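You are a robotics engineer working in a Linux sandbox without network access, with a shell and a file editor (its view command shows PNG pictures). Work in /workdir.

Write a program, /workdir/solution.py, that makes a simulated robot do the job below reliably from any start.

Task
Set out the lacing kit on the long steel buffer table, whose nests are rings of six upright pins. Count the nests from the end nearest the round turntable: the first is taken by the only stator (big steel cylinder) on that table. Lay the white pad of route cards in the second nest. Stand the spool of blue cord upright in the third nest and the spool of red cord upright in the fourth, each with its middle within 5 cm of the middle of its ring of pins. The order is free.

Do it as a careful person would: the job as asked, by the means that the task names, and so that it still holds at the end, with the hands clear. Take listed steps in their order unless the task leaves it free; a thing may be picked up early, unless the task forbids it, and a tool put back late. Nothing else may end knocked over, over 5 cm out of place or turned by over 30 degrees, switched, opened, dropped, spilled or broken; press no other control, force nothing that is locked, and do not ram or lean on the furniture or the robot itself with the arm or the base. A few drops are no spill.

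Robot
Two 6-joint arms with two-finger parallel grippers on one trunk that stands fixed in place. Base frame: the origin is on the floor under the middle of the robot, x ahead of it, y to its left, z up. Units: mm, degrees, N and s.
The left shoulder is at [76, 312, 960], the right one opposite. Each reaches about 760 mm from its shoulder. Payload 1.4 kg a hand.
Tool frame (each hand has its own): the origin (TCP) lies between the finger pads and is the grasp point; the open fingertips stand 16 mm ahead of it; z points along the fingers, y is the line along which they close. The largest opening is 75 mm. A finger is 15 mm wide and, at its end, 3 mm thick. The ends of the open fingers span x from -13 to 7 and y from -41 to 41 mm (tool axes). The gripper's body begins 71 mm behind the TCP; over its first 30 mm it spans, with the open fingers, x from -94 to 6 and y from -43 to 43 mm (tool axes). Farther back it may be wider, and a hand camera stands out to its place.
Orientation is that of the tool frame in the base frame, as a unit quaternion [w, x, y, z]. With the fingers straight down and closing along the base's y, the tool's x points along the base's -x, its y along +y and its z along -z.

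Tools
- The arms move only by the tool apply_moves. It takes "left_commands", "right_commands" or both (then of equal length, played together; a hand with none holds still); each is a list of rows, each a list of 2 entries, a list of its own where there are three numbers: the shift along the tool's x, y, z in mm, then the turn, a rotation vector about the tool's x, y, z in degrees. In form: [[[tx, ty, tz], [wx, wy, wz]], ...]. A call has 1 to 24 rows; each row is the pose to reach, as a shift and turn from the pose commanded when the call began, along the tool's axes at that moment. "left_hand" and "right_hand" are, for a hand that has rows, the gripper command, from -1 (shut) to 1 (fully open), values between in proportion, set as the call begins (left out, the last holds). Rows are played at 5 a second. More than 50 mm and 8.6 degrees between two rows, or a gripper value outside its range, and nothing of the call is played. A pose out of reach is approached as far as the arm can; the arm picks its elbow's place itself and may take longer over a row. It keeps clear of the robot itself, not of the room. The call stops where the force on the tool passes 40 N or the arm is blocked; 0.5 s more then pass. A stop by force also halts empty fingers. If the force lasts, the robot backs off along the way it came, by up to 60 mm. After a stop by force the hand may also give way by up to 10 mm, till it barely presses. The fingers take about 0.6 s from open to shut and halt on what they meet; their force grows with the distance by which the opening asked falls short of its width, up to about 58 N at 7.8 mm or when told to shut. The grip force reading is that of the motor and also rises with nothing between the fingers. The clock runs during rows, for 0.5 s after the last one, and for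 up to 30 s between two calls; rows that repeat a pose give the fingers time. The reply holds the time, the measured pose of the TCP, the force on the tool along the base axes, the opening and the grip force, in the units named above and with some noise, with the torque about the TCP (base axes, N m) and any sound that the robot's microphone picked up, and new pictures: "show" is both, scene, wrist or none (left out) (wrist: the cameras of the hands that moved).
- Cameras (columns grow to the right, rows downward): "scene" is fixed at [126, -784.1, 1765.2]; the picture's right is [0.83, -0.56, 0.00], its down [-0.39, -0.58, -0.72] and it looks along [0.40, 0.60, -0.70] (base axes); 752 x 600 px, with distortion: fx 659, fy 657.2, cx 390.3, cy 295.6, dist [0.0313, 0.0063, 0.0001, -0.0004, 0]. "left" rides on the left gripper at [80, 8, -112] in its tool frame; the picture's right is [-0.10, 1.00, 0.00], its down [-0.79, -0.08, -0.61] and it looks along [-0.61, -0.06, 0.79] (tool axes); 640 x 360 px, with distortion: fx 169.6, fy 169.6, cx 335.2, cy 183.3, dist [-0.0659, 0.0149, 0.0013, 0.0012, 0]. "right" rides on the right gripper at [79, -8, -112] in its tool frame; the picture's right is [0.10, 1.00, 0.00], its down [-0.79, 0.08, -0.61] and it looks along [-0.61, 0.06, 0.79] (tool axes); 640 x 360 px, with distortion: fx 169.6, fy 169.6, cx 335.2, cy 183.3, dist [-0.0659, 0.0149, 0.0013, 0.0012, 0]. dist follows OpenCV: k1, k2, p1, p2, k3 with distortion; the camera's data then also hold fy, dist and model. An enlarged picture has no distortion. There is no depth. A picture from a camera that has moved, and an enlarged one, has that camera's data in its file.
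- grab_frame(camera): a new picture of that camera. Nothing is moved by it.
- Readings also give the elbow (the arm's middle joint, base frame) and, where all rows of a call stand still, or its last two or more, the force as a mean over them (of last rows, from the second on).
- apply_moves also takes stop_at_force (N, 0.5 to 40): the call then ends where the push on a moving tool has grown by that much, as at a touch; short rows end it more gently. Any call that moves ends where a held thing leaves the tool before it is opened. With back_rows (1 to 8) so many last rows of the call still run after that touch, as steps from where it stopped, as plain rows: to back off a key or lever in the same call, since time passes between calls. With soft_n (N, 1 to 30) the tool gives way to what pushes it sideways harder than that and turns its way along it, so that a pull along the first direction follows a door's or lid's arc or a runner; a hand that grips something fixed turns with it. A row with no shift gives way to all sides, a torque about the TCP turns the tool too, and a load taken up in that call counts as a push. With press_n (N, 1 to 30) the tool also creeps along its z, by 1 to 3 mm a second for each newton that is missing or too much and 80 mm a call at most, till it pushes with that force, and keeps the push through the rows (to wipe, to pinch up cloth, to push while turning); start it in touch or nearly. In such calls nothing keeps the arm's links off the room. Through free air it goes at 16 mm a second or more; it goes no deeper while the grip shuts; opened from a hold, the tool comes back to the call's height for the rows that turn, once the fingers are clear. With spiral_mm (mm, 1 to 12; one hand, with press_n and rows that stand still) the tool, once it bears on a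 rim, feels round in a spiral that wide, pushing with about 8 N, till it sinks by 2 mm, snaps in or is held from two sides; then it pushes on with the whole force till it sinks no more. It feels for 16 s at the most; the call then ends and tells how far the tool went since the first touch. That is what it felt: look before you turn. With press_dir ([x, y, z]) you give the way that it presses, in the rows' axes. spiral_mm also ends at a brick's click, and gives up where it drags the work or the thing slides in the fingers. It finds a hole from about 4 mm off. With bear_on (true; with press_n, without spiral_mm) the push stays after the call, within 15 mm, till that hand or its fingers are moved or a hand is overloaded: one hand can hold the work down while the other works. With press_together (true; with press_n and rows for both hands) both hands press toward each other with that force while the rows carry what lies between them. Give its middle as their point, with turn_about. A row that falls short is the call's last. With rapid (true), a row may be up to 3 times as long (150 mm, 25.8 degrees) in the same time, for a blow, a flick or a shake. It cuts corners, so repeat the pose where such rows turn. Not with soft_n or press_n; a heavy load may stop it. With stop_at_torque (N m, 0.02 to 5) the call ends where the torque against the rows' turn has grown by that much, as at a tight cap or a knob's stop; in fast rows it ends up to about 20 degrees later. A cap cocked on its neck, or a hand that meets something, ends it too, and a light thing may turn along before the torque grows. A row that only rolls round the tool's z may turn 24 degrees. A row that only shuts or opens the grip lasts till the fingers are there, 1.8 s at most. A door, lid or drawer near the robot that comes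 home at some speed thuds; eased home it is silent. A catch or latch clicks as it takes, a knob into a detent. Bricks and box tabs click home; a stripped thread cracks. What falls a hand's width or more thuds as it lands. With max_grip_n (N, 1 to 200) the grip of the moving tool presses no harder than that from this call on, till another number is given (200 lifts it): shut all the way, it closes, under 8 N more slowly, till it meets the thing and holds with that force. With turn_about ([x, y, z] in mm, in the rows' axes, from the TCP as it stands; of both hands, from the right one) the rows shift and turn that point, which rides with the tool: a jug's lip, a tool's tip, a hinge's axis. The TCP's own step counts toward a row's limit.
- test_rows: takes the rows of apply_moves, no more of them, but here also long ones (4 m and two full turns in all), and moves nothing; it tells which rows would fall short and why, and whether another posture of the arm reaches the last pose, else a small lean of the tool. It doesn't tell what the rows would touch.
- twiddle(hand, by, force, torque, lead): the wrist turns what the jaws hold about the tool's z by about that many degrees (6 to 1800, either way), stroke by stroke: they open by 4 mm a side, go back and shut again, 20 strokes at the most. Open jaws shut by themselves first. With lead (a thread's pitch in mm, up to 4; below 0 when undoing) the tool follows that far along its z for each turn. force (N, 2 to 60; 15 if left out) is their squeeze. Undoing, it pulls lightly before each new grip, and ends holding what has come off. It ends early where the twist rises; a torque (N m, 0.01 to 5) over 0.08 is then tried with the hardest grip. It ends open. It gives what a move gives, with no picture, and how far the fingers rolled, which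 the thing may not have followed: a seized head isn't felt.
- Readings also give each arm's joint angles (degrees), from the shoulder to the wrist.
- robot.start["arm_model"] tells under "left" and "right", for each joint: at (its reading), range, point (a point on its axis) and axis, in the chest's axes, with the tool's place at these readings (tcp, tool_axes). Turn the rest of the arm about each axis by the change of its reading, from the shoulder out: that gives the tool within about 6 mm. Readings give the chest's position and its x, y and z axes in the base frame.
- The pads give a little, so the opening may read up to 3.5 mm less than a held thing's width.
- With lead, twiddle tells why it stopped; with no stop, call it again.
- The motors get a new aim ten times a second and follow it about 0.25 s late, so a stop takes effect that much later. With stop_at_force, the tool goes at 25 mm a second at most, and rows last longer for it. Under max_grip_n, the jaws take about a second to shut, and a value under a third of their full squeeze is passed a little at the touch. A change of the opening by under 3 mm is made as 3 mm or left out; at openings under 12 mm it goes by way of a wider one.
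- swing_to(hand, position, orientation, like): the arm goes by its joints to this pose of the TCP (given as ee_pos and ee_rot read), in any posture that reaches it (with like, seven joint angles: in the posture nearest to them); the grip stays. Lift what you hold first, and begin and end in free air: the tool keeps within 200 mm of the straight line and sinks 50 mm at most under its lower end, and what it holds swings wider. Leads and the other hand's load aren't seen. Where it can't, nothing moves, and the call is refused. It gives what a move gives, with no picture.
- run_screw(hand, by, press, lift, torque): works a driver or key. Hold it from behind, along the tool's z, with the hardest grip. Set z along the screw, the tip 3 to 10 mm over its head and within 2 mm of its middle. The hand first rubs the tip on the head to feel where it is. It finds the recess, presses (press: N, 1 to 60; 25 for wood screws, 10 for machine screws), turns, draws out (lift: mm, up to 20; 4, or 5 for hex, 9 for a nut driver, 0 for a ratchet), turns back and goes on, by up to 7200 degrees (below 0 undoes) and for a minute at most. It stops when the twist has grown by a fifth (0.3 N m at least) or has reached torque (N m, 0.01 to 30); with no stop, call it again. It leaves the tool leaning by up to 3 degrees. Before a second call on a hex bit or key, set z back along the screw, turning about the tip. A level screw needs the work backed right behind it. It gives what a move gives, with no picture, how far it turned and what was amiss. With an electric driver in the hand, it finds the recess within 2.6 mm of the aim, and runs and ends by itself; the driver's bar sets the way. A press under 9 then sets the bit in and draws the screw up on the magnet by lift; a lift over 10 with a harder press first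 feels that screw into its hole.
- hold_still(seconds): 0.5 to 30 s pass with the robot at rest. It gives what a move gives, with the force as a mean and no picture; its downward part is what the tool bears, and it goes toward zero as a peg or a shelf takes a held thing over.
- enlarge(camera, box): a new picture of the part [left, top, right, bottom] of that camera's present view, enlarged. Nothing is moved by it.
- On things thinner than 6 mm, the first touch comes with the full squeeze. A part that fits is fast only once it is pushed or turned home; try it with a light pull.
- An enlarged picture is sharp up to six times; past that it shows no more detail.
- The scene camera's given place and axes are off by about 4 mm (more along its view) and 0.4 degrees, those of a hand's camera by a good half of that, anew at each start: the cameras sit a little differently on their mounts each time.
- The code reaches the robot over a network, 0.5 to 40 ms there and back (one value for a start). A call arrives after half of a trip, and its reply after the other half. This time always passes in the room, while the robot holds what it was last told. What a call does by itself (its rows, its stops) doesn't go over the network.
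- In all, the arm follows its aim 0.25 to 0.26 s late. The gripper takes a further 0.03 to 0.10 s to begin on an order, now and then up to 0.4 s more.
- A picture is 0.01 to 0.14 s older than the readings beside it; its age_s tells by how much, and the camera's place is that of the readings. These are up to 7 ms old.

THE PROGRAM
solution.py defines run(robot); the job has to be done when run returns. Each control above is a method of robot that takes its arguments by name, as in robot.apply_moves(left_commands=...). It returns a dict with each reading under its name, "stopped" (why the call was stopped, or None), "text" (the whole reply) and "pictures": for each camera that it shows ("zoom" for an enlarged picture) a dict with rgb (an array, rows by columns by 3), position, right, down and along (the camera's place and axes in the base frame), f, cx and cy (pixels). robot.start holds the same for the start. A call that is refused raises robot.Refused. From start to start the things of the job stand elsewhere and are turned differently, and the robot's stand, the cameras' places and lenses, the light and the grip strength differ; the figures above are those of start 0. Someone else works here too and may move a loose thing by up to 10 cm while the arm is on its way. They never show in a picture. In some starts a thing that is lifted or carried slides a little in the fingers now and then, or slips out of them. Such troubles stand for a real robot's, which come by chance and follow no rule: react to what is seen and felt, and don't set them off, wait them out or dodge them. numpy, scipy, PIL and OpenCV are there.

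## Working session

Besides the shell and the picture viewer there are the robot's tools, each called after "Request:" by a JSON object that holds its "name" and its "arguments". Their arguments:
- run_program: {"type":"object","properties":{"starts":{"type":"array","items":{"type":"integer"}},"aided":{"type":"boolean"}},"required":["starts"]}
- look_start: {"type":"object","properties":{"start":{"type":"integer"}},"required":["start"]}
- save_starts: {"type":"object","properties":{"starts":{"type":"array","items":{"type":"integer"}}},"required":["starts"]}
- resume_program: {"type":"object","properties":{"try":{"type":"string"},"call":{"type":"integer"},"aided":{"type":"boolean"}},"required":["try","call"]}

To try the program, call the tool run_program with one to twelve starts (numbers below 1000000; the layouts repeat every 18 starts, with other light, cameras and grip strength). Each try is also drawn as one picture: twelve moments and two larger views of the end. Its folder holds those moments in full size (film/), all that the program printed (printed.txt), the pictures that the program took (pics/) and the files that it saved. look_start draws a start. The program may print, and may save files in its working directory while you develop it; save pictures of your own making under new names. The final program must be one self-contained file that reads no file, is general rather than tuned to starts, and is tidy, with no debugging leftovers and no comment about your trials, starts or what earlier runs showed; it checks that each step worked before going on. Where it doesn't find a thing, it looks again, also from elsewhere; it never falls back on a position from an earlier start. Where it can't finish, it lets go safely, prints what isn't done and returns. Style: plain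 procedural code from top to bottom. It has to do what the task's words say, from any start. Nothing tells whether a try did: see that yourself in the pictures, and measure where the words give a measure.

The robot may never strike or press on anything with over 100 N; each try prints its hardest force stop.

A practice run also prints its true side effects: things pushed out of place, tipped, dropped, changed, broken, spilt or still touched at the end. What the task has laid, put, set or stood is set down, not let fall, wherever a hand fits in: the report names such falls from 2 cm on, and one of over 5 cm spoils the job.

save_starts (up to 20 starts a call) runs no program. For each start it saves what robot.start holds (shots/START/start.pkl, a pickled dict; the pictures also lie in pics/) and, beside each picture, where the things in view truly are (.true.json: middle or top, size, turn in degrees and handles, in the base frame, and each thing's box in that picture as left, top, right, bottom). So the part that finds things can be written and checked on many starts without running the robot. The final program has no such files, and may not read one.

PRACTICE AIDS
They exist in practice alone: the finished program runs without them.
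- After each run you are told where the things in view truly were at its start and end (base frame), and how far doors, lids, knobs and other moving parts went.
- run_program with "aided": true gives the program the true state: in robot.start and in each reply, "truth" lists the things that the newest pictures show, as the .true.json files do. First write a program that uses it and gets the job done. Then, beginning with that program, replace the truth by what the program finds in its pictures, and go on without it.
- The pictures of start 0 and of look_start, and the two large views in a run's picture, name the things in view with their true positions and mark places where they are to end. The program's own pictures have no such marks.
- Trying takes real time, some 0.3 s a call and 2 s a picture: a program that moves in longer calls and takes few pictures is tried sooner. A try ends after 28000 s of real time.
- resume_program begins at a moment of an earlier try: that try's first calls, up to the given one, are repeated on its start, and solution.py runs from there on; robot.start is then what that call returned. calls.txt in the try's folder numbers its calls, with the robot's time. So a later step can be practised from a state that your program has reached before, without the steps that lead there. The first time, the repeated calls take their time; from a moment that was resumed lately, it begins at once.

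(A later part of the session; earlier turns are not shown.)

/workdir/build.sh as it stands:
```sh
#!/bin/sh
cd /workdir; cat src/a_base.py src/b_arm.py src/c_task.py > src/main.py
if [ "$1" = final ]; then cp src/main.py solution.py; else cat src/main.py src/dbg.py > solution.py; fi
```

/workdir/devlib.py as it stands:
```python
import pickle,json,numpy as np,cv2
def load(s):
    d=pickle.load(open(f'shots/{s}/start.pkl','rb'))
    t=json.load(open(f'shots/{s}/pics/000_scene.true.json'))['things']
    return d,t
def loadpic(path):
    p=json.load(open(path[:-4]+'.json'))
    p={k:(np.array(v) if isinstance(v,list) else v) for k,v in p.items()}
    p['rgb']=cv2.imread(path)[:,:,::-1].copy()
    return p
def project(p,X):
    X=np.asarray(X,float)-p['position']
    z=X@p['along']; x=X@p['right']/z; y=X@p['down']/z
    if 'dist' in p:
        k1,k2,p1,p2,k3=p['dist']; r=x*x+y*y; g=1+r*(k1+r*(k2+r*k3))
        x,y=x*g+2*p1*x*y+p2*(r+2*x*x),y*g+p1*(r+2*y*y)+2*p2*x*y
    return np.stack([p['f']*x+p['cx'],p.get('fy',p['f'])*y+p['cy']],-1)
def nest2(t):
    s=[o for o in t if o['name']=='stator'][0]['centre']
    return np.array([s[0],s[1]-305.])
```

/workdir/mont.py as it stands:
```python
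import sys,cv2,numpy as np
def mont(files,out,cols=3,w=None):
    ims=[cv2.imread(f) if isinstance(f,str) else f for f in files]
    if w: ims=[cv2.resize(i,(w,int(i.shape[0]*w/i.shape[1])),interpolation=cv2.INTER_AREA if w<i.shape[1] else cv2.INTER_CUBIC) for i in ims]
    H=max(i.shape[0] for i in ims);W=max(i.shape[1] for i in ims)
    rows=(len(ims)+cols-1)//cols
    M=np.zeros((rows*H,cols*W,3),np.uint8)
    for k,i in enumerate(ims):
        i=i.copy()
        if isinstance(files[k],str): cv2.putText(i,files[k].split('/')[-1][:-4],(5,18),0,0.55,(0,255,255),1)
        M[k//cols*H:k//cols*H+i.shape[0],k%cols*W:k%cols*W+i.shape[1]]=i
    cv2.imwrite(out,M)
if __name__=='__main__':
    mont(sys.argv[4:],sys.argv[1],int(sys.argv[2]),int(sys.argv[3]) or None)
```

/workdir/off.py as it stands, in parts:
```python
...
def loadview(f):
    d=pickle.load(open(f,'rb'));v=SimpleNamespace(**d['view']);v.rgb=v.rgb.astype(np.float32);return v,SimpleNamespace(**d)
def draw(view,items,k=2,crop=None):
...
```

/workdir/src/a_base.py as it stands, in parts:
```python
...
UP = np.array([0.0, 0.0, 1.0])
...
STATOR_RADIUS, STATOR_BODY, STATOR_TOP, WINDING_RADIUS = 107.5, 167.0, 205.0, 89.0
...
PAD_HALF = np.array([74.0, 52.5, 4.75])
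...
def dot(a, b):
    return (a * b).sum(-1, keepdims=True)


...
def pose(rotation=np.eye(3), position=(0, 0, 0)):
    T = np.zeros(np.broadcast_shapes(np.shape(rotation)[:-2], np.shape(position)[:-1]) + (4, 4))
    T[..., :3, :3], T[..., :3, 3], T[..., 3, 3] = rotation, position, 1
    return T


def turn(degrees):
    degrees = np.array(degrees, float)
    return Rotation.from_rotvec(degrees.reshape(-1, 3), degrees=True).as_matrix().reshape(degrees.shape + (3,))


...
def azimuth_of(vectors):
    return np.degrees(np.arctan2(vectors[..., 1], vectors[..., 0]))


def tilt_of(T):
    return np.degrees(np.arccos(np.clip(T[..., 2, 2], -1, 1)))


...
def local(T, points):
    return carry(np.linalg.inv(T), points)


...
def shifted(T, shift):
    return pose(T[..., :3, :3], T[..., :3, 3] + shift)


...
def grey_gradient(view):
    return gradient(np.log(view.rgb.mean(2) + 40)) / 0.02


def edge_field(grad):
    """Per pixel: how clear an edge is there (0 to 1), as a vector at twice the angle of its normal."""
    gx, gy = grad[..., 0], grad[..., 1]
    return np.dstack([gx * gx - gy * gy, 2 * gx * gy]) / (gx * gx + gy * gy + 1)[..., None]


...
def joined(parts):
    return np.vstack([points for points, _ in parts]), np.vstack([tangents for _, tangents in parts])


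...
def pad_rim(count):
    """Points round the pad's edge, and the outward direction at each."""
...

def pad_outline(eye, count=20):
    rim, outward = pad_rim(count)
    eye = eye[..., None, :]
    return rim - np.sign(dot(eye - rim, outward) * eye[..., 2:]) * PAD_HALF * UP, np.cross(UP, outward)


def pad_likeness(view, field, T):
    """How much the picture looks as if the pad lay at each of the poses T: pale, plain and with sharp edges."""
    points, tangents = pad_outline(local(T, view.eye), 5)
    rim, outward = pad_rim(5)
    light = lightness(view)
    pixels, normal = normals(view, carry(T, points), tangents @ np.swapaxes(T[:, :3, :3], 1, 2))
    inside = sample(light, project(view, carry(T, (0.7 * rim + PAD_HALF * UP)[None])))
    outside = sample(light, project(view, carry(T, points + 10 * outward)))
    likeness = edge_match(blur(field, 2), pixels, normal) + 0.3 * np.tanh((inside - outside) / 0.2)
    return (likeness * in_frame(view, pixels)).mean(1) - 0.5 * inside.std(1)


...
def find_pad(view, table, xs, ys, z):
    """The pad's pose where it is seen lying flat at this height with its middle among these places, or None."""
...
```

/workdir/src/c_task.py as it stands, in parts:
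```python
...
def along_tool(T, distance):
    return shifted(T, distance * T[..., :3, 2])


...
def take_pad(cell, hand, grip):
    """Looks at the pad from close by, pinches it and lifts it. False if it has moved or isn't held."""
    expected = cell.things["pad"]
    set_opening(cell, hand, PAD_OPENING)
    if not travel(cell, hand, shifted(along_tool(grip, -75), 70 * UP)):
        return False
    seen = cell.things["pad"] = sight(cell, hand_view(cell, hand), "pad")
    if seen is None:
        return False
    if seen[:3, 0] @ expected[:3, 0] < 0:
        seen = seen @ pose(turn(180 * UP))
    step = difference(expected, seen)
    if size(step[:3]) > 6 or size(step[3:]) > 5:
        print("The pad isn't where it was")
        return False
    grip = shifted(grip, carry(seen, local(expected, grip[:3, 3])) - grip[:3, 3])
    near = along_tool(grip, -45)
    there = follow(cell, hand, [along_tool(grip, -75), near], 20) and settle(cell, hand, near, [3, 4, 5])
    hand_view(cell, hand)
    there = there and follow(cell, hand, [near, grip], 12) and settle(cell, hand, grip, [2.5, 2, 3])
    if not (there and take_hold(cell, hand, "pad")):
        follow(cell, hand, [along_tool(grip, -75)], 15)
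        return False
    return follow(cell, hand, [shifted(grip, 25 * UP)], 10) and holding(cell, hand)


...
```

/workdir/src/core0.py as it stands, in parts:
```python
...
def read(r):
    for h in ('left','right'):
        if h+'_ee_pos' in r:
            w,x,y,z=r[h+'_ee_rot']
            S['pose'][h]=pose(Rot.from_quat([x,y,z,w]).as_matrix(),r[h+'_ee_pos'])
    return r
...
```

Request:
{"name": "run_program", "arguments": {"starts": [5,2]}}

```text
start 5: the program ran to its end; ended at 136 s after 78 calls; force stops 0; side effects: none; picture: runs/012_start5/film.png
truly, at the start (base frame, mm): lacing cord spool middle [482.0, -224.0, 1039.0], turned -110.0 degrees; buffer table fourth nest top [532.0, -500.0, 1000.0], turned 90.0 degrees; lacing cord spool middle [480.0, 93.0, 1039.0], turned -116.0 degrees; buffer table third nest top [532.0, -195.0, 1000.0], turned 90.0 degrees; pad of route cards middle [530.0, 350.0, 1210.0], turned 90.0 degrees; buffer table second nest top [532.0, 110.0, 1000.0], turned 90.0 degrees; stator middle [532.0, 415.0, 1152.0], turned 78.0 degrees; lacing cord spool middle [532.0, -714.0, 1039.0], turned 90.0 degrees
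truly, at the end (base frame, mm): lacing cord spool middle [532.0, -498.0, 1039.0], turned -156.0 degrees; buffer table fourth nest top [532.0, -500.0, 1000.0], turned 90.0 degrees; lacing cord spool middle [535.0, -195.0, 1039.0], turned -164.0 degrees; buffer table third nest top [532.0, -195.0, 1000.0], turned 90.0 degrees; pad of route cards middle [533.0, 85.0, 1005.0], turned 27.0 degrees; buffer table second nest top [532.0, 110.0, 1000.0], turned 90.0 degrees; stator middle [532.0, 415.0, 1152.0], turned 78.0 degrees; lacing cord spool middle [532.0, -714.0, 1039.0], turned 90.0 degrees
82.6] off [ 0.6  5.3 10.4] tw [ 1.4 -2.9 -3.9] w 75.1
   . sight blue [ 491.6   93.1 1000. ] tilt 0 yaw -0
   . view010   . hand_view right True tool [ 474.7   84.7 1077.2] off [ 1.   4.6 10.4] tw [ 1.5 -3.  -3.9] w 75.1
   . sight blue [ 491.2   92.7 1000. ] tilt 0 yaw -0
   . take_hold True w 67.0 at [ 495.    94.6 1061.4] inhand [54.  -0.1 28.5]
   . plan_route ends 38 45 least 32
   . view011   . hand_view right True tool [ 535.7 -199.7 1143.2] off [-5.5  2.9  9.9] tw [ 0.8 -3.2 -2.5] w 66.6
   . held support 0.6089621950846353 [0.9]
   . check_spool True flange [ -9.8  -0.7 -10.7] [ 538.7 -201.8 1080.7] tilt 8 yaw -49
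   . view012   . hand_view right True tool [ 545.9 -197.1 1079. ] off [-2.8  2.8 10.5] tw [ 0.4 -2.9 -2.7] w 66.6
   . held support 0.5366660398904302 [0.9]
   . check_spool True flange [-9.7 -1.3 -9.2] [ 539.4 -195.4 1016. ] tilt 2 yaw -52
   . lower_onto_table True [2.9 0.7 1.8]
   . view013   . hand_view right True tool [ 487.8 -170.9 1139.2] off [-2.8  2.  10.7] tw [ 0.5 -3.1 -2.3] w 75.1
   . sight blue [ 543.2 -197.7 1000. ] tilt 0 yaw 0
The left hand takes the pad from [ 543.  356. 1208.]
   . plan_route ends 57 118 least 54
   . plan_route ends 1 82 least 6
   . view014   . hand_view left True tool [ 452.   145.7 1204.8] off [ 3.5 -0.4  4.2] tw [ 1.9 -1.9 -1.1] w 75.1
   . plan_route ends 93 56 least 56
   . view015   . hand_view left True tool [ 438.7  246.4 1278.9] off [ 2.6 -3.8  5.7] tw [ 1.8  1.9 -1.9] w 44.0
   . sight pad None
   . sight pad [ 543.3  353.6 1208.2] tilt 1 yaw 92
The left hand takes the pad from [ 543.  354. 1208.]
   . plan_route ends 57 57 least 57
   . view016   . hand_view left True tool [ 437.5  248.1 1276. ] off [ 1.9 -3.4  5.3] tw [ 1.7  2.3 -2.2] w 44.0
   . sight pad [ 542.5  349.5 1209.3] tilt 1 yaw 88
   . view017   . hand_view left True tool [ 460.8  261.1 1206.9] off [ 4.1 -3.3  5.2] tw [ 1.6  2.2 -2. ] w 44.0
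   . take_hold True w 8.9 at [ 497.9  285.  1208.8] inhand [-31.   -3.3  73.3]
   . plan_route ends 1 31 least 8
   . view018   . hand_view left True tool [ 477.6   78.5 1160.7] off [ 4.2 -5.7  3.3] tw [ 2.5  0.5 -1.1] w 8.5
   . view019   . hand_view left True tool [ 481.8   79.9 1096.8] off [ 4.2 -4.5  2.7] tw [ 2.5  0.5 -1. ] w 8.5
   . lower_onto_table True [ 4.  -1.2  1.2]
   . view020   . hand_view left True tool [ 439.8  147.6 1102.5] off [ 4.8 -3.5  4. ] tw [ 2.7  0.1 -1. ] w 31.4
   . sight pad [ 552.4   80.5 1000. ] tilt 1 yaw 27
   . plan_route ends 45 118 least 45
not done: []

start 2: the program ran to its end; ended at 164 s after 94 calls; force stops 0; side effects: none; picture: runs/012_start2/film.png
truly, at the start (base frame, mm): lacing cord spool middle [534.0, -169.0, 1039.0], turned 105.0 degrees; buffer table fourth nest top [532.0, -500.0, 1000.0], turned 90.0 degrees; lacing cord spool middle [568.0, 101.0, 1039.0], turned -127.0 degrees; buffer table third nest top [532.0, -195.0, 1000.0], turned 90.0 degrees; pad of route cards middle [530.0, 350.0, 1210.0], turned 90.0 degrees; buffer table second nest top [532.0, 110.0, 1000.0], turned 90.0 degrees; stator middle [532.0, 415.0, 1152.0], turned 78.0 degrees; lacing cord spool middle [532.0, -709.0, 1039.0], turned 90.0 degrees
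truly, at the end (base frame, mm): lacing cord spool middle [526.0, -495.0, 1039.0], turned 20.0 degrees; buffer table fourth nest top [532.0, -500.0, 1000.0], turned 90.0 degrees; lacing cord spool middle [530.0, -192.0, 1039.0], turned 156.0 degrees; buffer table third nest top [532.0, -195.0, 1000.0], turned 90.0 degrees; pad of route cards middle [530.0, 350.0, 1210.0], turned 90.0 degrees; buffer table second nest top [532.0, 110.0, 1000.0], turned 90.0 degrees; stator middle [532.0, 415.0, 1152.0], turned 78.0 degrees; lacing cord spool middle [532.0, -709.0, 1039.0], turned 90.0 degrees
ilt 8 yaw -1
   . lower_onto_table True [ 0.6 -0.3 -0.1]
   . view017   . hand_view left True tool [ 432.7  118.5 1155.7] off [-11.    3.   -8.3] tw [-1.   1.5 -2.9] w 75.1
   . sight blue [ 481.8   95.5 1000. ] tilt 0 yaw -0
   . plan_spool right merit 20.6 take p 35 d 28 toolpitch 35 az 43 -> [ 526.3 -193.5] p 35 d 28 toolpitch 35 az -29
   . plan_route ends 68 115 least 62
The right hand takes the blue spool from [482.  95.] to [ 526. -193.]
   . plan_route ends 119 56 least 56
   . view018   . hand_view right True tool [ 435.2   43.7 1137.5] off [-15.   -6.9  -6.8] tw [0.1 0.9 3.9] w 75.1
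   . sight blue [ 484.3   98.1 1000. ] tilt 0 yaw 0
   . view019   . hand_view right True tool [ 451.9   65.9 1091.3] off [-14.9  -7.4  -7.2] tw [0.1 0.8 3.7] w 75.1
   . sight blue [ 484.3   97.8 1000. ] tilt 0 yaw -0
   . view020   . hand_view right True tool [ 471.1   86.6 1071. ] off [-14.1  -6.6  -7. ] tw [0.  1.3 3.8] w 75.1
   . sight blue [ 484.4   97.9 1000. ] tilt 0 yaw 0
   . take_hold True w 66.4 at [ 486.   100.2 1059.8] inhand [48.9 -0.6 32.4]
The right arm stopped: it fell short
   . plan_route ends 43 56 least 33
   . view021   . hand_view right True tool [ 528.4 -180.9 1151.1] off [-11.    5.7  -4.7] tw [-0.2  0.1  3.3] w 66.8
   . held support 0.5520235415702824 [0.9]
   . check_spool True flange [-7.4  2.2 -8.2] [ 535.4 -180.7 1086. ] tilt 8 yaw -73
   . view022   . hand_view right True tool [ 528.7 -196.3 1078.9] off [-11.6   4.9  -4.7] tw [-0.2 -0.5  3.4] w 66.8
   . held support 0.46723597481239315 [0.9]
   . check_spool True flange [-7.5  0.6 -4.8] [ 528.7 -193.6 1011.8] tilt 2 yaw -77
   . lower_onto_table True [ 4.   1.4 -1.5]
   . view023   . hand_view right True tool [ 477.5 -166.6 1157.4] off [-11.2   3.9  -3.4] tw [-0.1 -0.6  3.5] w 75.1
   . sight blue [ 527.4 -190.9 1000. ] tilt 0 yaw -0
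The left hand takes the pad from [ 521.  354. 1208.]
   . plan_route ends 70 118 least 67
   . plan_route ends 116 53 least 50
   . view024   . hand_view left True tool [ 422.4  249.9 1281.7] off [-6.1  0.9 -5.6] tw [-0.5 -1.4 -1.2] w 43.9
   . sight pad [ 532.8  365.1 1207.8] tilt 1 yaw 86
The pad isn't where it was
There is no way to move the pad
There is no way to move the pad
There is no way to move the pad
There is no way to move the pad
There is no way to move the pad
There is no way to move the pad
There is no way to move the pad
There is no way to move the pad
There is no way to move the pad
   . plan_route ends 64 118 least 56
not done: ['pad']
```

View /workdir/runs/012_start5/film.png

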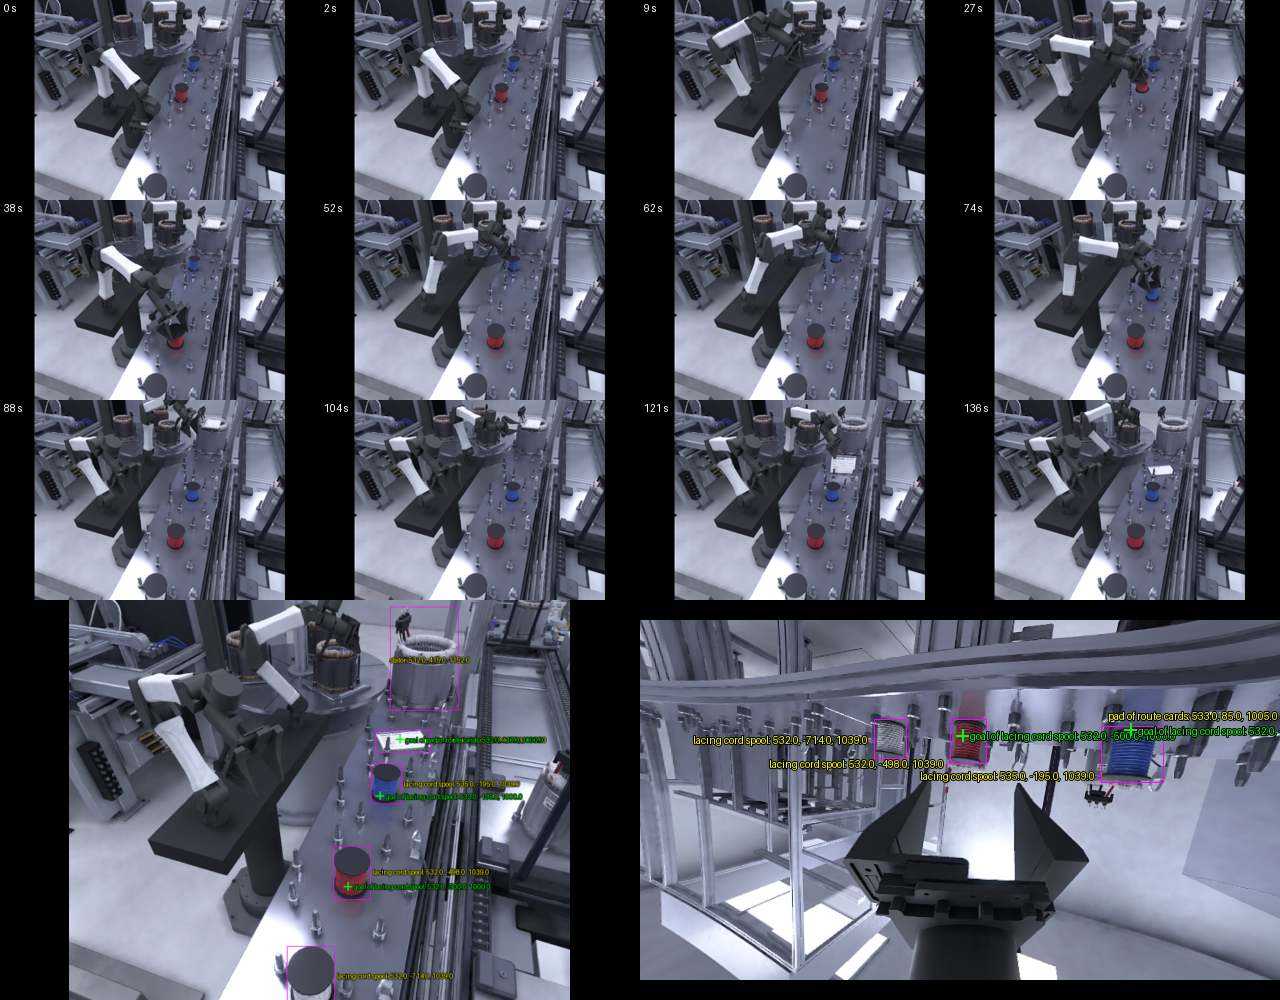

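```bash
cd /workdir; grep -v "plan_route" runs/012_start2/printed.txt | head -48 | cut -c1-170; python mont.py pics/m.png 3 640 $(ls runs/012_start5/pics/*_left.png | sed -n '3,8p')
```

```text
   . sight red [ 527.9 -168.9 1000. ] tilt 0 yaw -0
   . sight blue [ 558.6  100.8 1000. ] tilt 0 yaw 0
   . sight pad [ 520.6  353.7 1208.2] tilt 0 yaw 90
   . plan_spool right merit 23.7 take p 50 d 28 toolpitch 50 az 23 -> [ 529.4 -498.4] p 50 d 28 toolpitch 50 az -23
   . view001   . hand_view right True tool [ 415.7 -198.2 1195.4] off [-14.6  -1.3  -4.7] tw [-0.2  0.7  4.1] w 75.1
   . sight red [ 527.2 -167.2 1000. ] tilt 0 yaw 0
   . plan_spool right merit 23.7 take p 50 d 28 toolpitch 50 az 23 -> [ 529.4 -498.4] p 50 d 28 toolpitch 50 az -23
The right hand takes the red spool from [ 527. -167.] to [ 529. -498.]
   . view002   . hand_view right True tool [ 472.9 -191.8 1144.6] off [-14.5  -1.7  -2.1] tw [-0.1  0.6  4.1] w 75.1
   . sight red [ 527.3 -167.3 1000. ] tilt 0 yaw -0
   . view003   . hand_view right True tool [ 486.  -189.  1083.5] off [-13.   -4.1  -2.5] tw [-0.2  0.9  4.3] w 75.1
   . sight red [ 527.3 -168.3 1000. ] tilt 0 yaw -0
   . view004   . hand_view right True tool [ 504.1 -176.9 1073.6] off [-13.4  -4.   -2.2] tw [-0.3  0.9  4.4] w 75.1
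   . sight red [ 527.5 -167.9 1000. ] tilt 0 yaw -0
   . take_hold True w 67.0 at [ 528.8 -167.6 1062.2] inhand [40.4  0.3 47.2]
The right arm stopped: stopped in row 7 (right hand): the held thing left the tool; the commanded pose is now the measured one
The red has slipped out of the right hand
   . sight red [ 537.1 -166.7 1000. ] tilt 0 yaw -0
   . plan_spool right merit 23.7 take p 50 d 28 toolpitch 50 az 23 -> [ 529.4 -498.4] p 50 d 28 toolpitch 50 az -23
The right hand takes the red spool from [ 537. -167.] to [ 529. -498.]
   . view005   . hand_view right True tool [ 485.6 -187.1 1130.8] off [-13.5  -2.4  -2.5] tw [-0.2  1.   4.2] w 74.7
   . sight red [ 536.1 -167.1 1000. ] tilt 0 yaw 0
   . view006   . hand_view right True tool [ 492.2 -186.  1082.5] off [-13.7  -2.1  -2.5] tw [-0.4  0.9  4.3] w 74.7
   . sight red [ 536.6 -167.3 1000. ] tilt 0 yaw 0
   . view007   . hand_view right True tool [ 516.  -177.1 1075.8] off [-13.5  -3.6  -2.4] tw [-0.2  0.7  4.3] w 74.7
   . sight red [ 536.4 -166.9 1000. ] tilt 0 yaw 0
   . take_hold True w 67.3 at [ 535.5 -166.9 1060. ] inhand [35.8 -0.7 47.1]
   . view008   . hand_view right True tool [ 534.9 -486.3 1138.5] off [-7.9  5.2 -5.3] tw [-0.5  1.1  4.6] w 67.3
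   . held support 0.6353462181574187 [1.]
   . check_spool True flange [-12.8   1.4  -8.5] [ 547.1 -488.3 1078.5] tilt 8 yaw -49
   . view009   . hand_view right True tool [ 526.9 -496.6 1062.6] off [-7.6  5.3 -4.8] tw [-0.9  0.9  4.7] w 67.3
   . held support 0.5290577361604708 [1.]
   . check_spool True flange [-15.2   2.8  -6.9] [ 529.7 -495.  1001.8] tilt 4 yaw -46
   . lower_onto_table True [1.6 1.3 1.4]
   . view010   . hand_view right True tool [ 466.6 -476.8 1146.4] off [-8.5  4.2 -4.2] tw [-0.8  0.7  4.7] w 75.1
   . sight red [ 526.9 -495.1 1000. ] tilt 0 yaw 0
   . plan_spool left merit 15.5 take p 45 d 28 toolpitch 45 az -22 -> [483.4  95. ] p 45 d 28 toolpitch 45 az -26
   . view011   . hand_view left True tool [ 454.6  142.  1192.9] off [-10.8   3.3  -9.2] tw [-1.2  1.3 -2.7] w 75.1
   . sight blue [ 558.4  103.5 1000. ] tilt 0 yaw 0
   . plan_spool left merit 15.5 take p 45 d 28 toolpitch 45 az -22 -> [483.4  95. ] p 45 d 28 toolpitch 45 az -26
The left hand takes the blue spool from [558. 103.] to [483.  95.]
   . view012   . hand_view left True tool [ 500.6  123.4 1142.4] off [-12.4   2.9  -9.4] tw [-0.9  1.1 -2.8] w 75.1
   . sight blue [ 558.3  103.9 1000. ] tilt 0 yaw -0
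   . view013   . hand_view left True tool [ 516.1  119.5 1082.8] off [-12.4   2.2  -9. ] tw [-1.1  1.3 -2.7] w 75.1
   . sight blue [ 559.   103.4 1000. ] tilt 0 yaw 0
   . view014   . hand_view left True tool [ 538.1  112.6 1076.8] off [-12.5   2.7  -9.1] tw [-1.   1.2 -2.8] w 75.1
   . sight blue [ 558.4  103.6 1000. ] tilt 0 yaw -0
   . take_hold True w 67.9 at [ 562.4  102.6 1062.6] inhand [43.8  0.4 42.5]
```

View /workdir/pics/m.png

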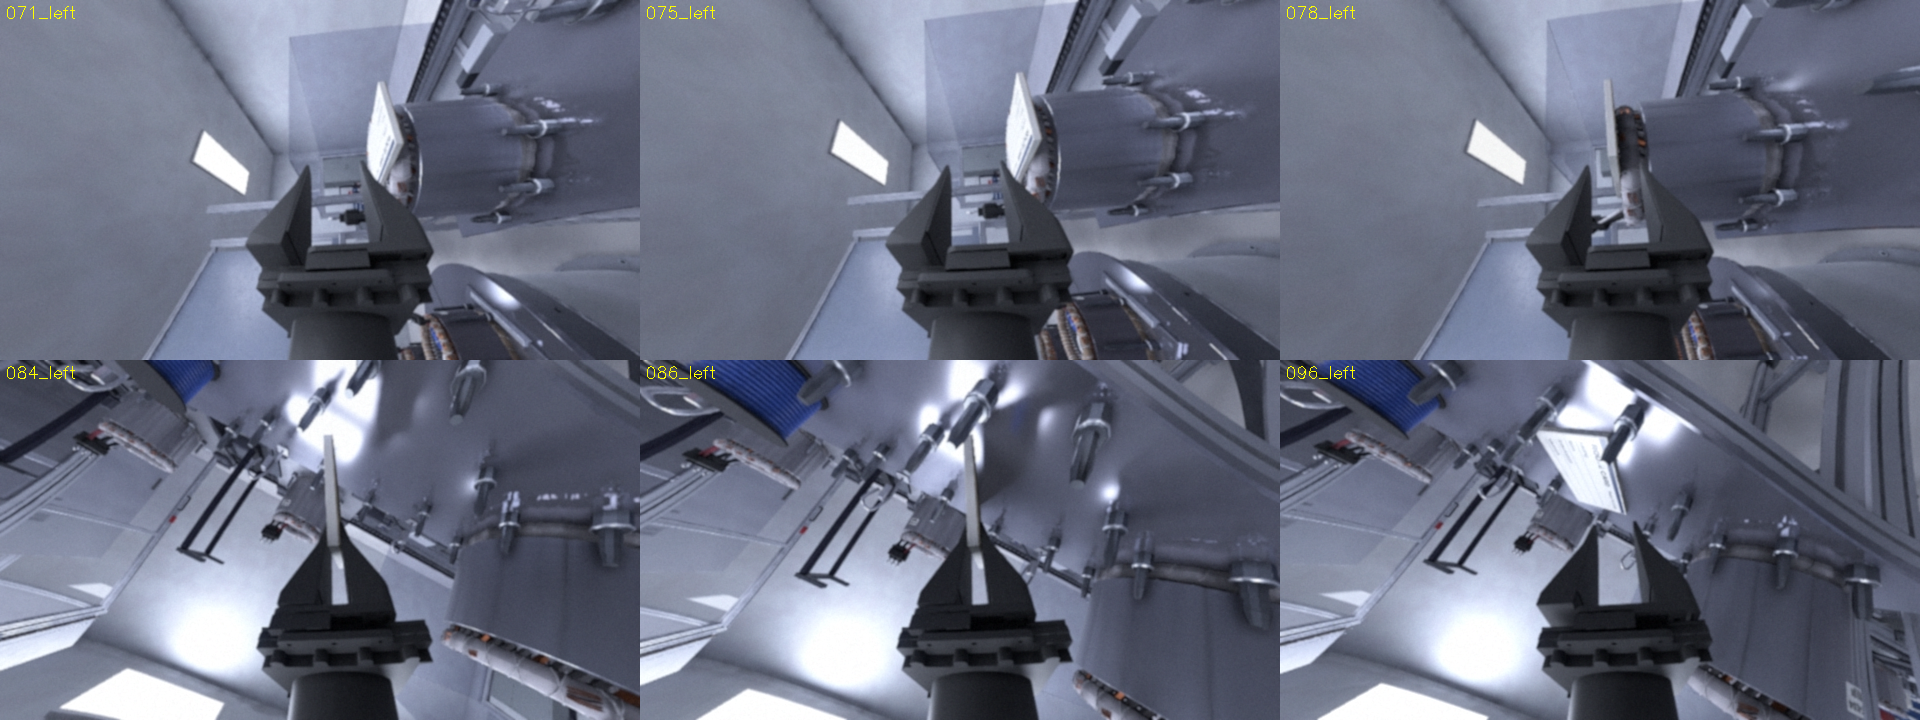

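```bash
cd /workdir; export OMP_NUM_THREADS=1; cat > t13.py <<'E'
exec(open('off.py').read())
ims=[]
for f in ['runs/012_start2/view024.pkl','runs/012_start5/view015.pkl','runs/012_start5/view016.pkl','runs/012_start5/view017.pkl']:
    v,d=loadview(f);P=d.table@pose(turn(90*UP),[-2,-65,209.75]);T=find_pad(v,d.table,np.arange(-110,111,6),np.arange(-110,111,6),STATOR_TOP)
    ims.append(draw(v,[(P,pad_outline,(0,255,0)),(d.table,table_outline,(255,255,0))]+([] if T is None else [(T,pad_outline,(0,0,255))]),4,(P[:3,3]-50*UP,240,180)))
cv2.imwrite('pics/m.png',np.vstack([np.hstack(ims[:2]),np.hstack(ims[2:])]))
E
python t13.py
```

```text
(no output)
```

View /workdir/pics/m.png

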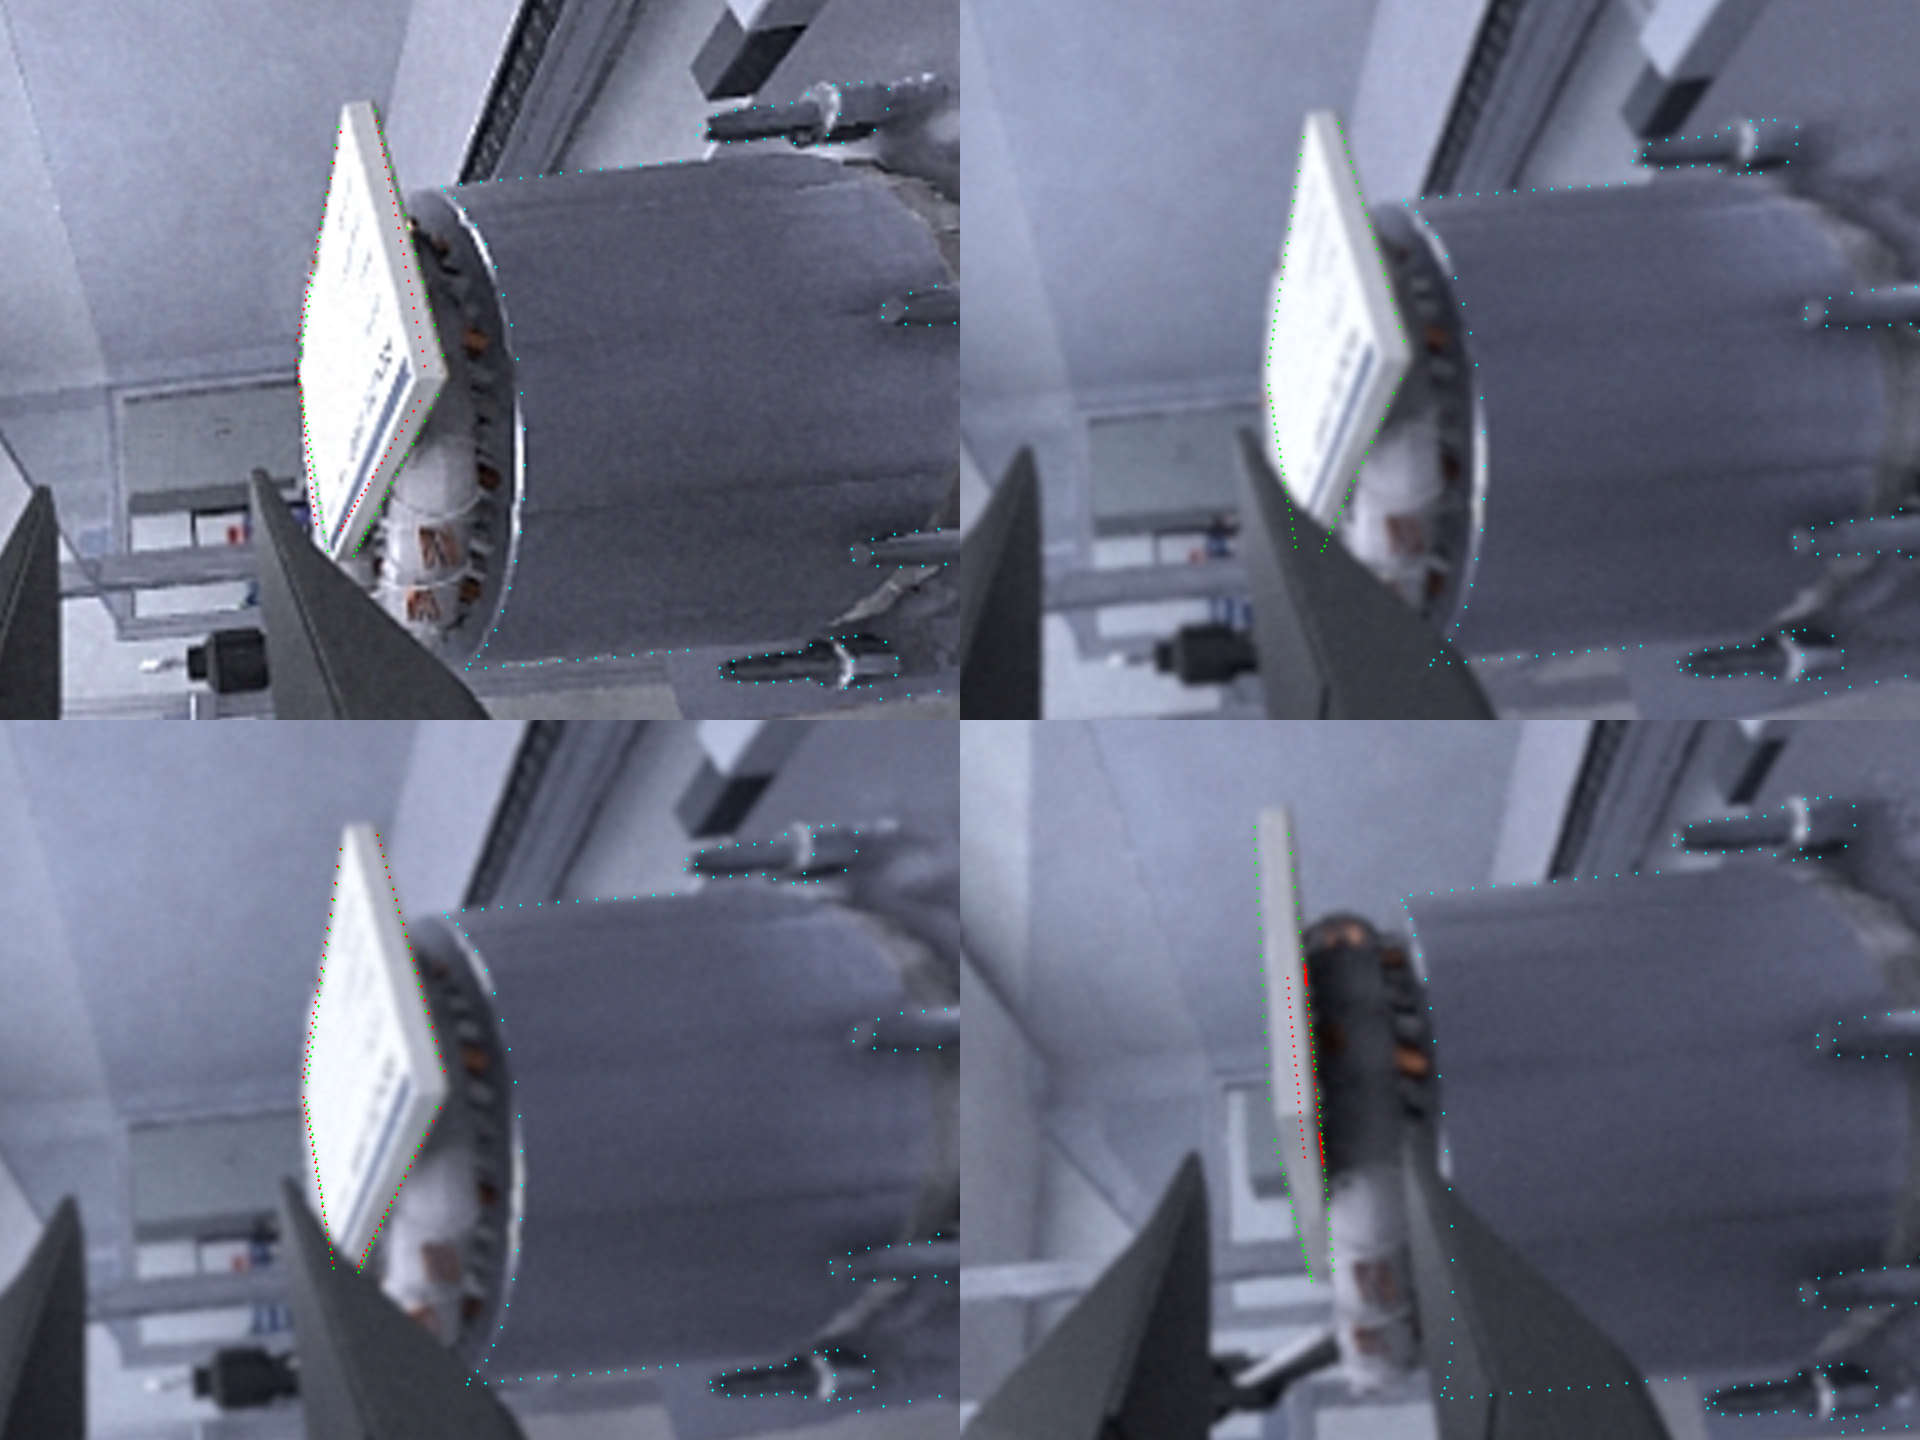

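```bash
cd /workdir; export OMP_NUM_THREADS=1; python - <<'E'
s=open('src/a_base.py').read()
a=s.index("def pad_outline(");b=s.index("def pad_likeness(")
s=s[:a]+'''def pad_silhouette(eye, count):
    rim, outward = pad_rim(count)
    eye = eye[..., None, :]
    return rim - np.sign(dot(eye - rim, outward) * eye[..., 2:]) * PAD_HALF * UP, np.cross(UP, outward)


def pad_outline(eye):
    """The pad's silhouette, and the other edges of the sides that face the eye."""
    points, tangents = pad_silhouette(eye, 20)
    near = points[:, 2] * eye[2] < 0
    return joined([(points, tangents), (points[near] * [1, 1, -1], tangents[near])])


'''+s[b:]
s=s.replace("points, tangents = pad_outline(local(T, view.eye), 5)","points, tangents = pad_silhouette(local(T, view.eye), 5)")
open('src/a_base.py','w').write(s)
s=open('src/c_task.py').read()
s=s.replace("shifted(along_tool(grip, -75), 70 * UP)","shifted(along_tool(grip, -75), 90 * UP) @ pose(turn([0, -12, 0]))")
open('src/c_task.py','w').write(s)
s=open('src/dbg.py').read()
s+='''
_CALLS=[0]
class _R:
    def __init__(s,r): s._r=r;s.start=r.start;s.Refused=r.Refused
    def __getattr__(s,n):
        f=getattr(s._r,n)
        def g(**k):
            _CALLS[0]+=1;return f(**k)
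        return g
def _state(name):
    f=globals()[name]
    def g(c,*a):
        d=dict(vars(c));d['robot']=None
        pickle.dump((d,a),open(f'state{_CALLS[0]:03d}_{name}.pkl','wb'));print(f'   . {name} at call {_CALLS[0]}')
        return f(c,*a)
    globals()[name]=g
for _n in ('move_pad','move_spool','lay_pad','stand_spool'): _state(_n)
_run=run
def run(robot): _run(_R(robot))
'''
open('src/dbg.py','w').write(s)
E
cat > mkres.py <<'E'
import sys,base64,glob
f=glob.glob(f'runs/{sys.argv[1]}/state{int(sys.argv[2]):03d}_*.pkl')[0];print(f)
s=open('src/main.py').read()+open('src/dbg.py').read()+f'''
import base64
def run(robot):
    d,args=pickle.loads(base64.b64decode({base64.b64encode(open(f,'rb').read())!r}))
    cell=SimpleNamespace(**d);cell.robot=_R(robot);_CALLS[0]={int(sys.argv[2])}
    dev(cell,*args)
'''+open(sys.argv[3]).read()
open('solution.py','w').write(s)
E
./build.sh; cat > t14.py <<'E'
exec(open('off.py').read())
import os
def rel(T,table):
    if T is None: return None
    L=np.linalg.inv(table)@T;return np.r_[L[:3,3]-[-2,-65,209.75],(azimuth_of(L[:3,0])%180)-90]
for f in ['runs/012_start2/view024.pkl','runs/012_start5/view015.pkl','runs/012_start5/view016.pkl']:
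    v,d=loadview(f);T=find_pad(v,d.table,np.arange(-110,111,6),np.arange(-110,111,6),STATOR_TOP);print(rel(T,d.table))
V=pickle.load(open('hv.pkl','rb'));R=[]
_f=fit_pad;S=[]
def fit_pad(*a):
    r=_f(*a);S.append(r);return r
for f,v,table,sp in V:
    if not f.startswith('scene'):continue
    v.rgb=v.rgb.astype(np.float32);S.clear()
    T=find_pad(v,table,np.arange(-110,111,6),np.arange(-110,111,6),STATOR_TOP);r=rel(T,table);B=max(S,key=lambda f:f[1]);l=pad_likeness(v,edge_field(grey_gradient(v)),B[0][None])[0]
    if r is None or np.abs(r).max()>5 or B[1]<.6:print(f,r,round(B[1],2),round(l,2))
    if r is not None:R.append(r)
    v.rgb=None
R=np.array(R);print(len(R),R.mean(0),R.std(0))
E
python t14.py
```

```text
[ 5.3  4.4 -2.1 -0.2]
None
None
scene0 [ 3.9  5.4 -3.3  0.6] 0.8 0.82
scene1 None 0.43 0.41
scene4 [ 0.6  5.5 -2.2 -0.4] 0.73 0.75
scene5 [ 0.8  8.1 -2.3 -0.2] 0.71 0.71
scene15 [ 4.1  6.8 -2.5 -0.8] 0.69 0.82
scene20 [ 1.5  6.2 -1.8 -0.6] 0.73 0.8
scene22 [ 1.5  5.3 -1.7 -0. ] 0.72 0.8
scene40 [-1.5 -7.3 -1.6  0.1] 0.75 0.71
scene45 [ 9.5  0.6 -1.1  0.7] 0.71 0.8
scene47 [ 3.3  5.9 -3.4  0.3] 0.72 0.7
scene52 [ 2.8  6.  -1.4 -0.1] 0.72 0.75
53 [ 1.7  2.  -1.5  0.1] [2.  2.6 1.  0.4]
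```

```bash
cd /workdir; export OMP_NUM_THREADS=1; cat > t13.py <<'E'
exec(open('off.py').read())
def rel(T,table):
    if T is None: return None
    L=np.linalg.inv(table)@T;return np.r_[L[:3,3]-[-2,-65,209.75],(azimuth_of(L[:3,0])%180)-90,tilt_of(L)]
_f=fit_pad;S=[]
def fit_pad(*a):
    r=_f(*a);S.append((a[2],*r));return r
ims=[]
for f in ['runs/012_start2/view024.pkl','runs/012_start5/view015.pkl','runs/012_start5/view016.pkl']:
    v,d=loadview(f);P=d.table@pose(turn(90*UP),[-2,-65,209.75]);S.clear();T=find_pad(v,d.table,np.arange(-110,111,6),np.arange(-110,111,6),STATOR_TOP)
    g=grey_gradient(v);fit_pad(v,g,P,[8,8,1.5,.5,.5,5]);fit_pad(v,g,P,[8,8,.3,.2,.2,5])
    print(f)
    for a,T,s in S: print('  ',rel(a,d.table),rel(T,d.table),round(s,2),pad_likeness(v,edge_field(g),T[None]).round(2).tolist())
    ims.append(draw(v,[(P,pad_outline,(0,255,0)),(S[-2][1],pad_outline,(0,0,255))],7,(P[:3,3],90,140)))
cv2.imwrite('pics/m.png',np.hstack(ims))
E
python t13.py
```

```text
runs/012_start2/view024.pkl
   [ 6.  3.  0. -6.  0.] [ 6.8  5.5 -2.9 -0.8  0.5] 0.7 [0.8]
   [ 6.  9.  0. -0.  0.] [ 5.3  4.4 -2.1 -0.2  0.5] 0.71 [0.8]
   [  6.   3.   0. -12.   0.] [ 7.3  6.7 -3.  -0.7  0.7] 0.7 [0.81]
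   [-0.  0.  0. -0.  0.] [ 6.2  4.9 -2.6 -0.7  0.5] 0.7 [0.8]
   [-0.  0.  0. -0.  0.] [ 1.4 -2.  -0.3 -0.6  0. ] 0.7 [0.77]
runs/012_start5/view015.pkl
   [ 12.   3.   0. -12.   0.] [12.5  3.5 -3.4 -5.8  1.3] 0.51 [0.71]
   [ 6.  3.  0. -6.  0.] [11.4  1.9 -3.  -6.   1.2] 0.51 [0.7]
   [ 6.  3.  0. -0.  0.] [13.   4.  -3.3 -5.8  1.4] 0.51 [0.71]
   [ 0.  0.  0. -0.  0.] [10.3  2.7 -3.  -4.7  1.1] 0.51 [0.7]
   [ 0.  0.  0. -0.  0.] [ 3.1 -2.5 -0.1 -2.7  0.4] 0.49 [0.68]
runs/012_start5/view016.pkl
   [ 0.  3.  0. -0.  0.] [ 4.9  1.4 -1.1 -2.6  1.3] 0.53 [0.76]
   [ 6.  3.  0. -6.  0.] [11.1  3.2 -2.7 -6.4  1.1] 0.5 [0.75]
   [  6.   3.   0. -12.   0.] [14.6  5.9 -4.  -7.8  1.6] 0.51 [0.76]
   [ 0.  0.  0. -0.  0.] [ 5.1  2.6 -0.8 -2.4  1.5] 0.54 [0.76]
   [ 0.  0.  0. -0.  0.] [ 1.7 -3.2  0.1 -2.4  0.2] 0.5 [0.73]
```

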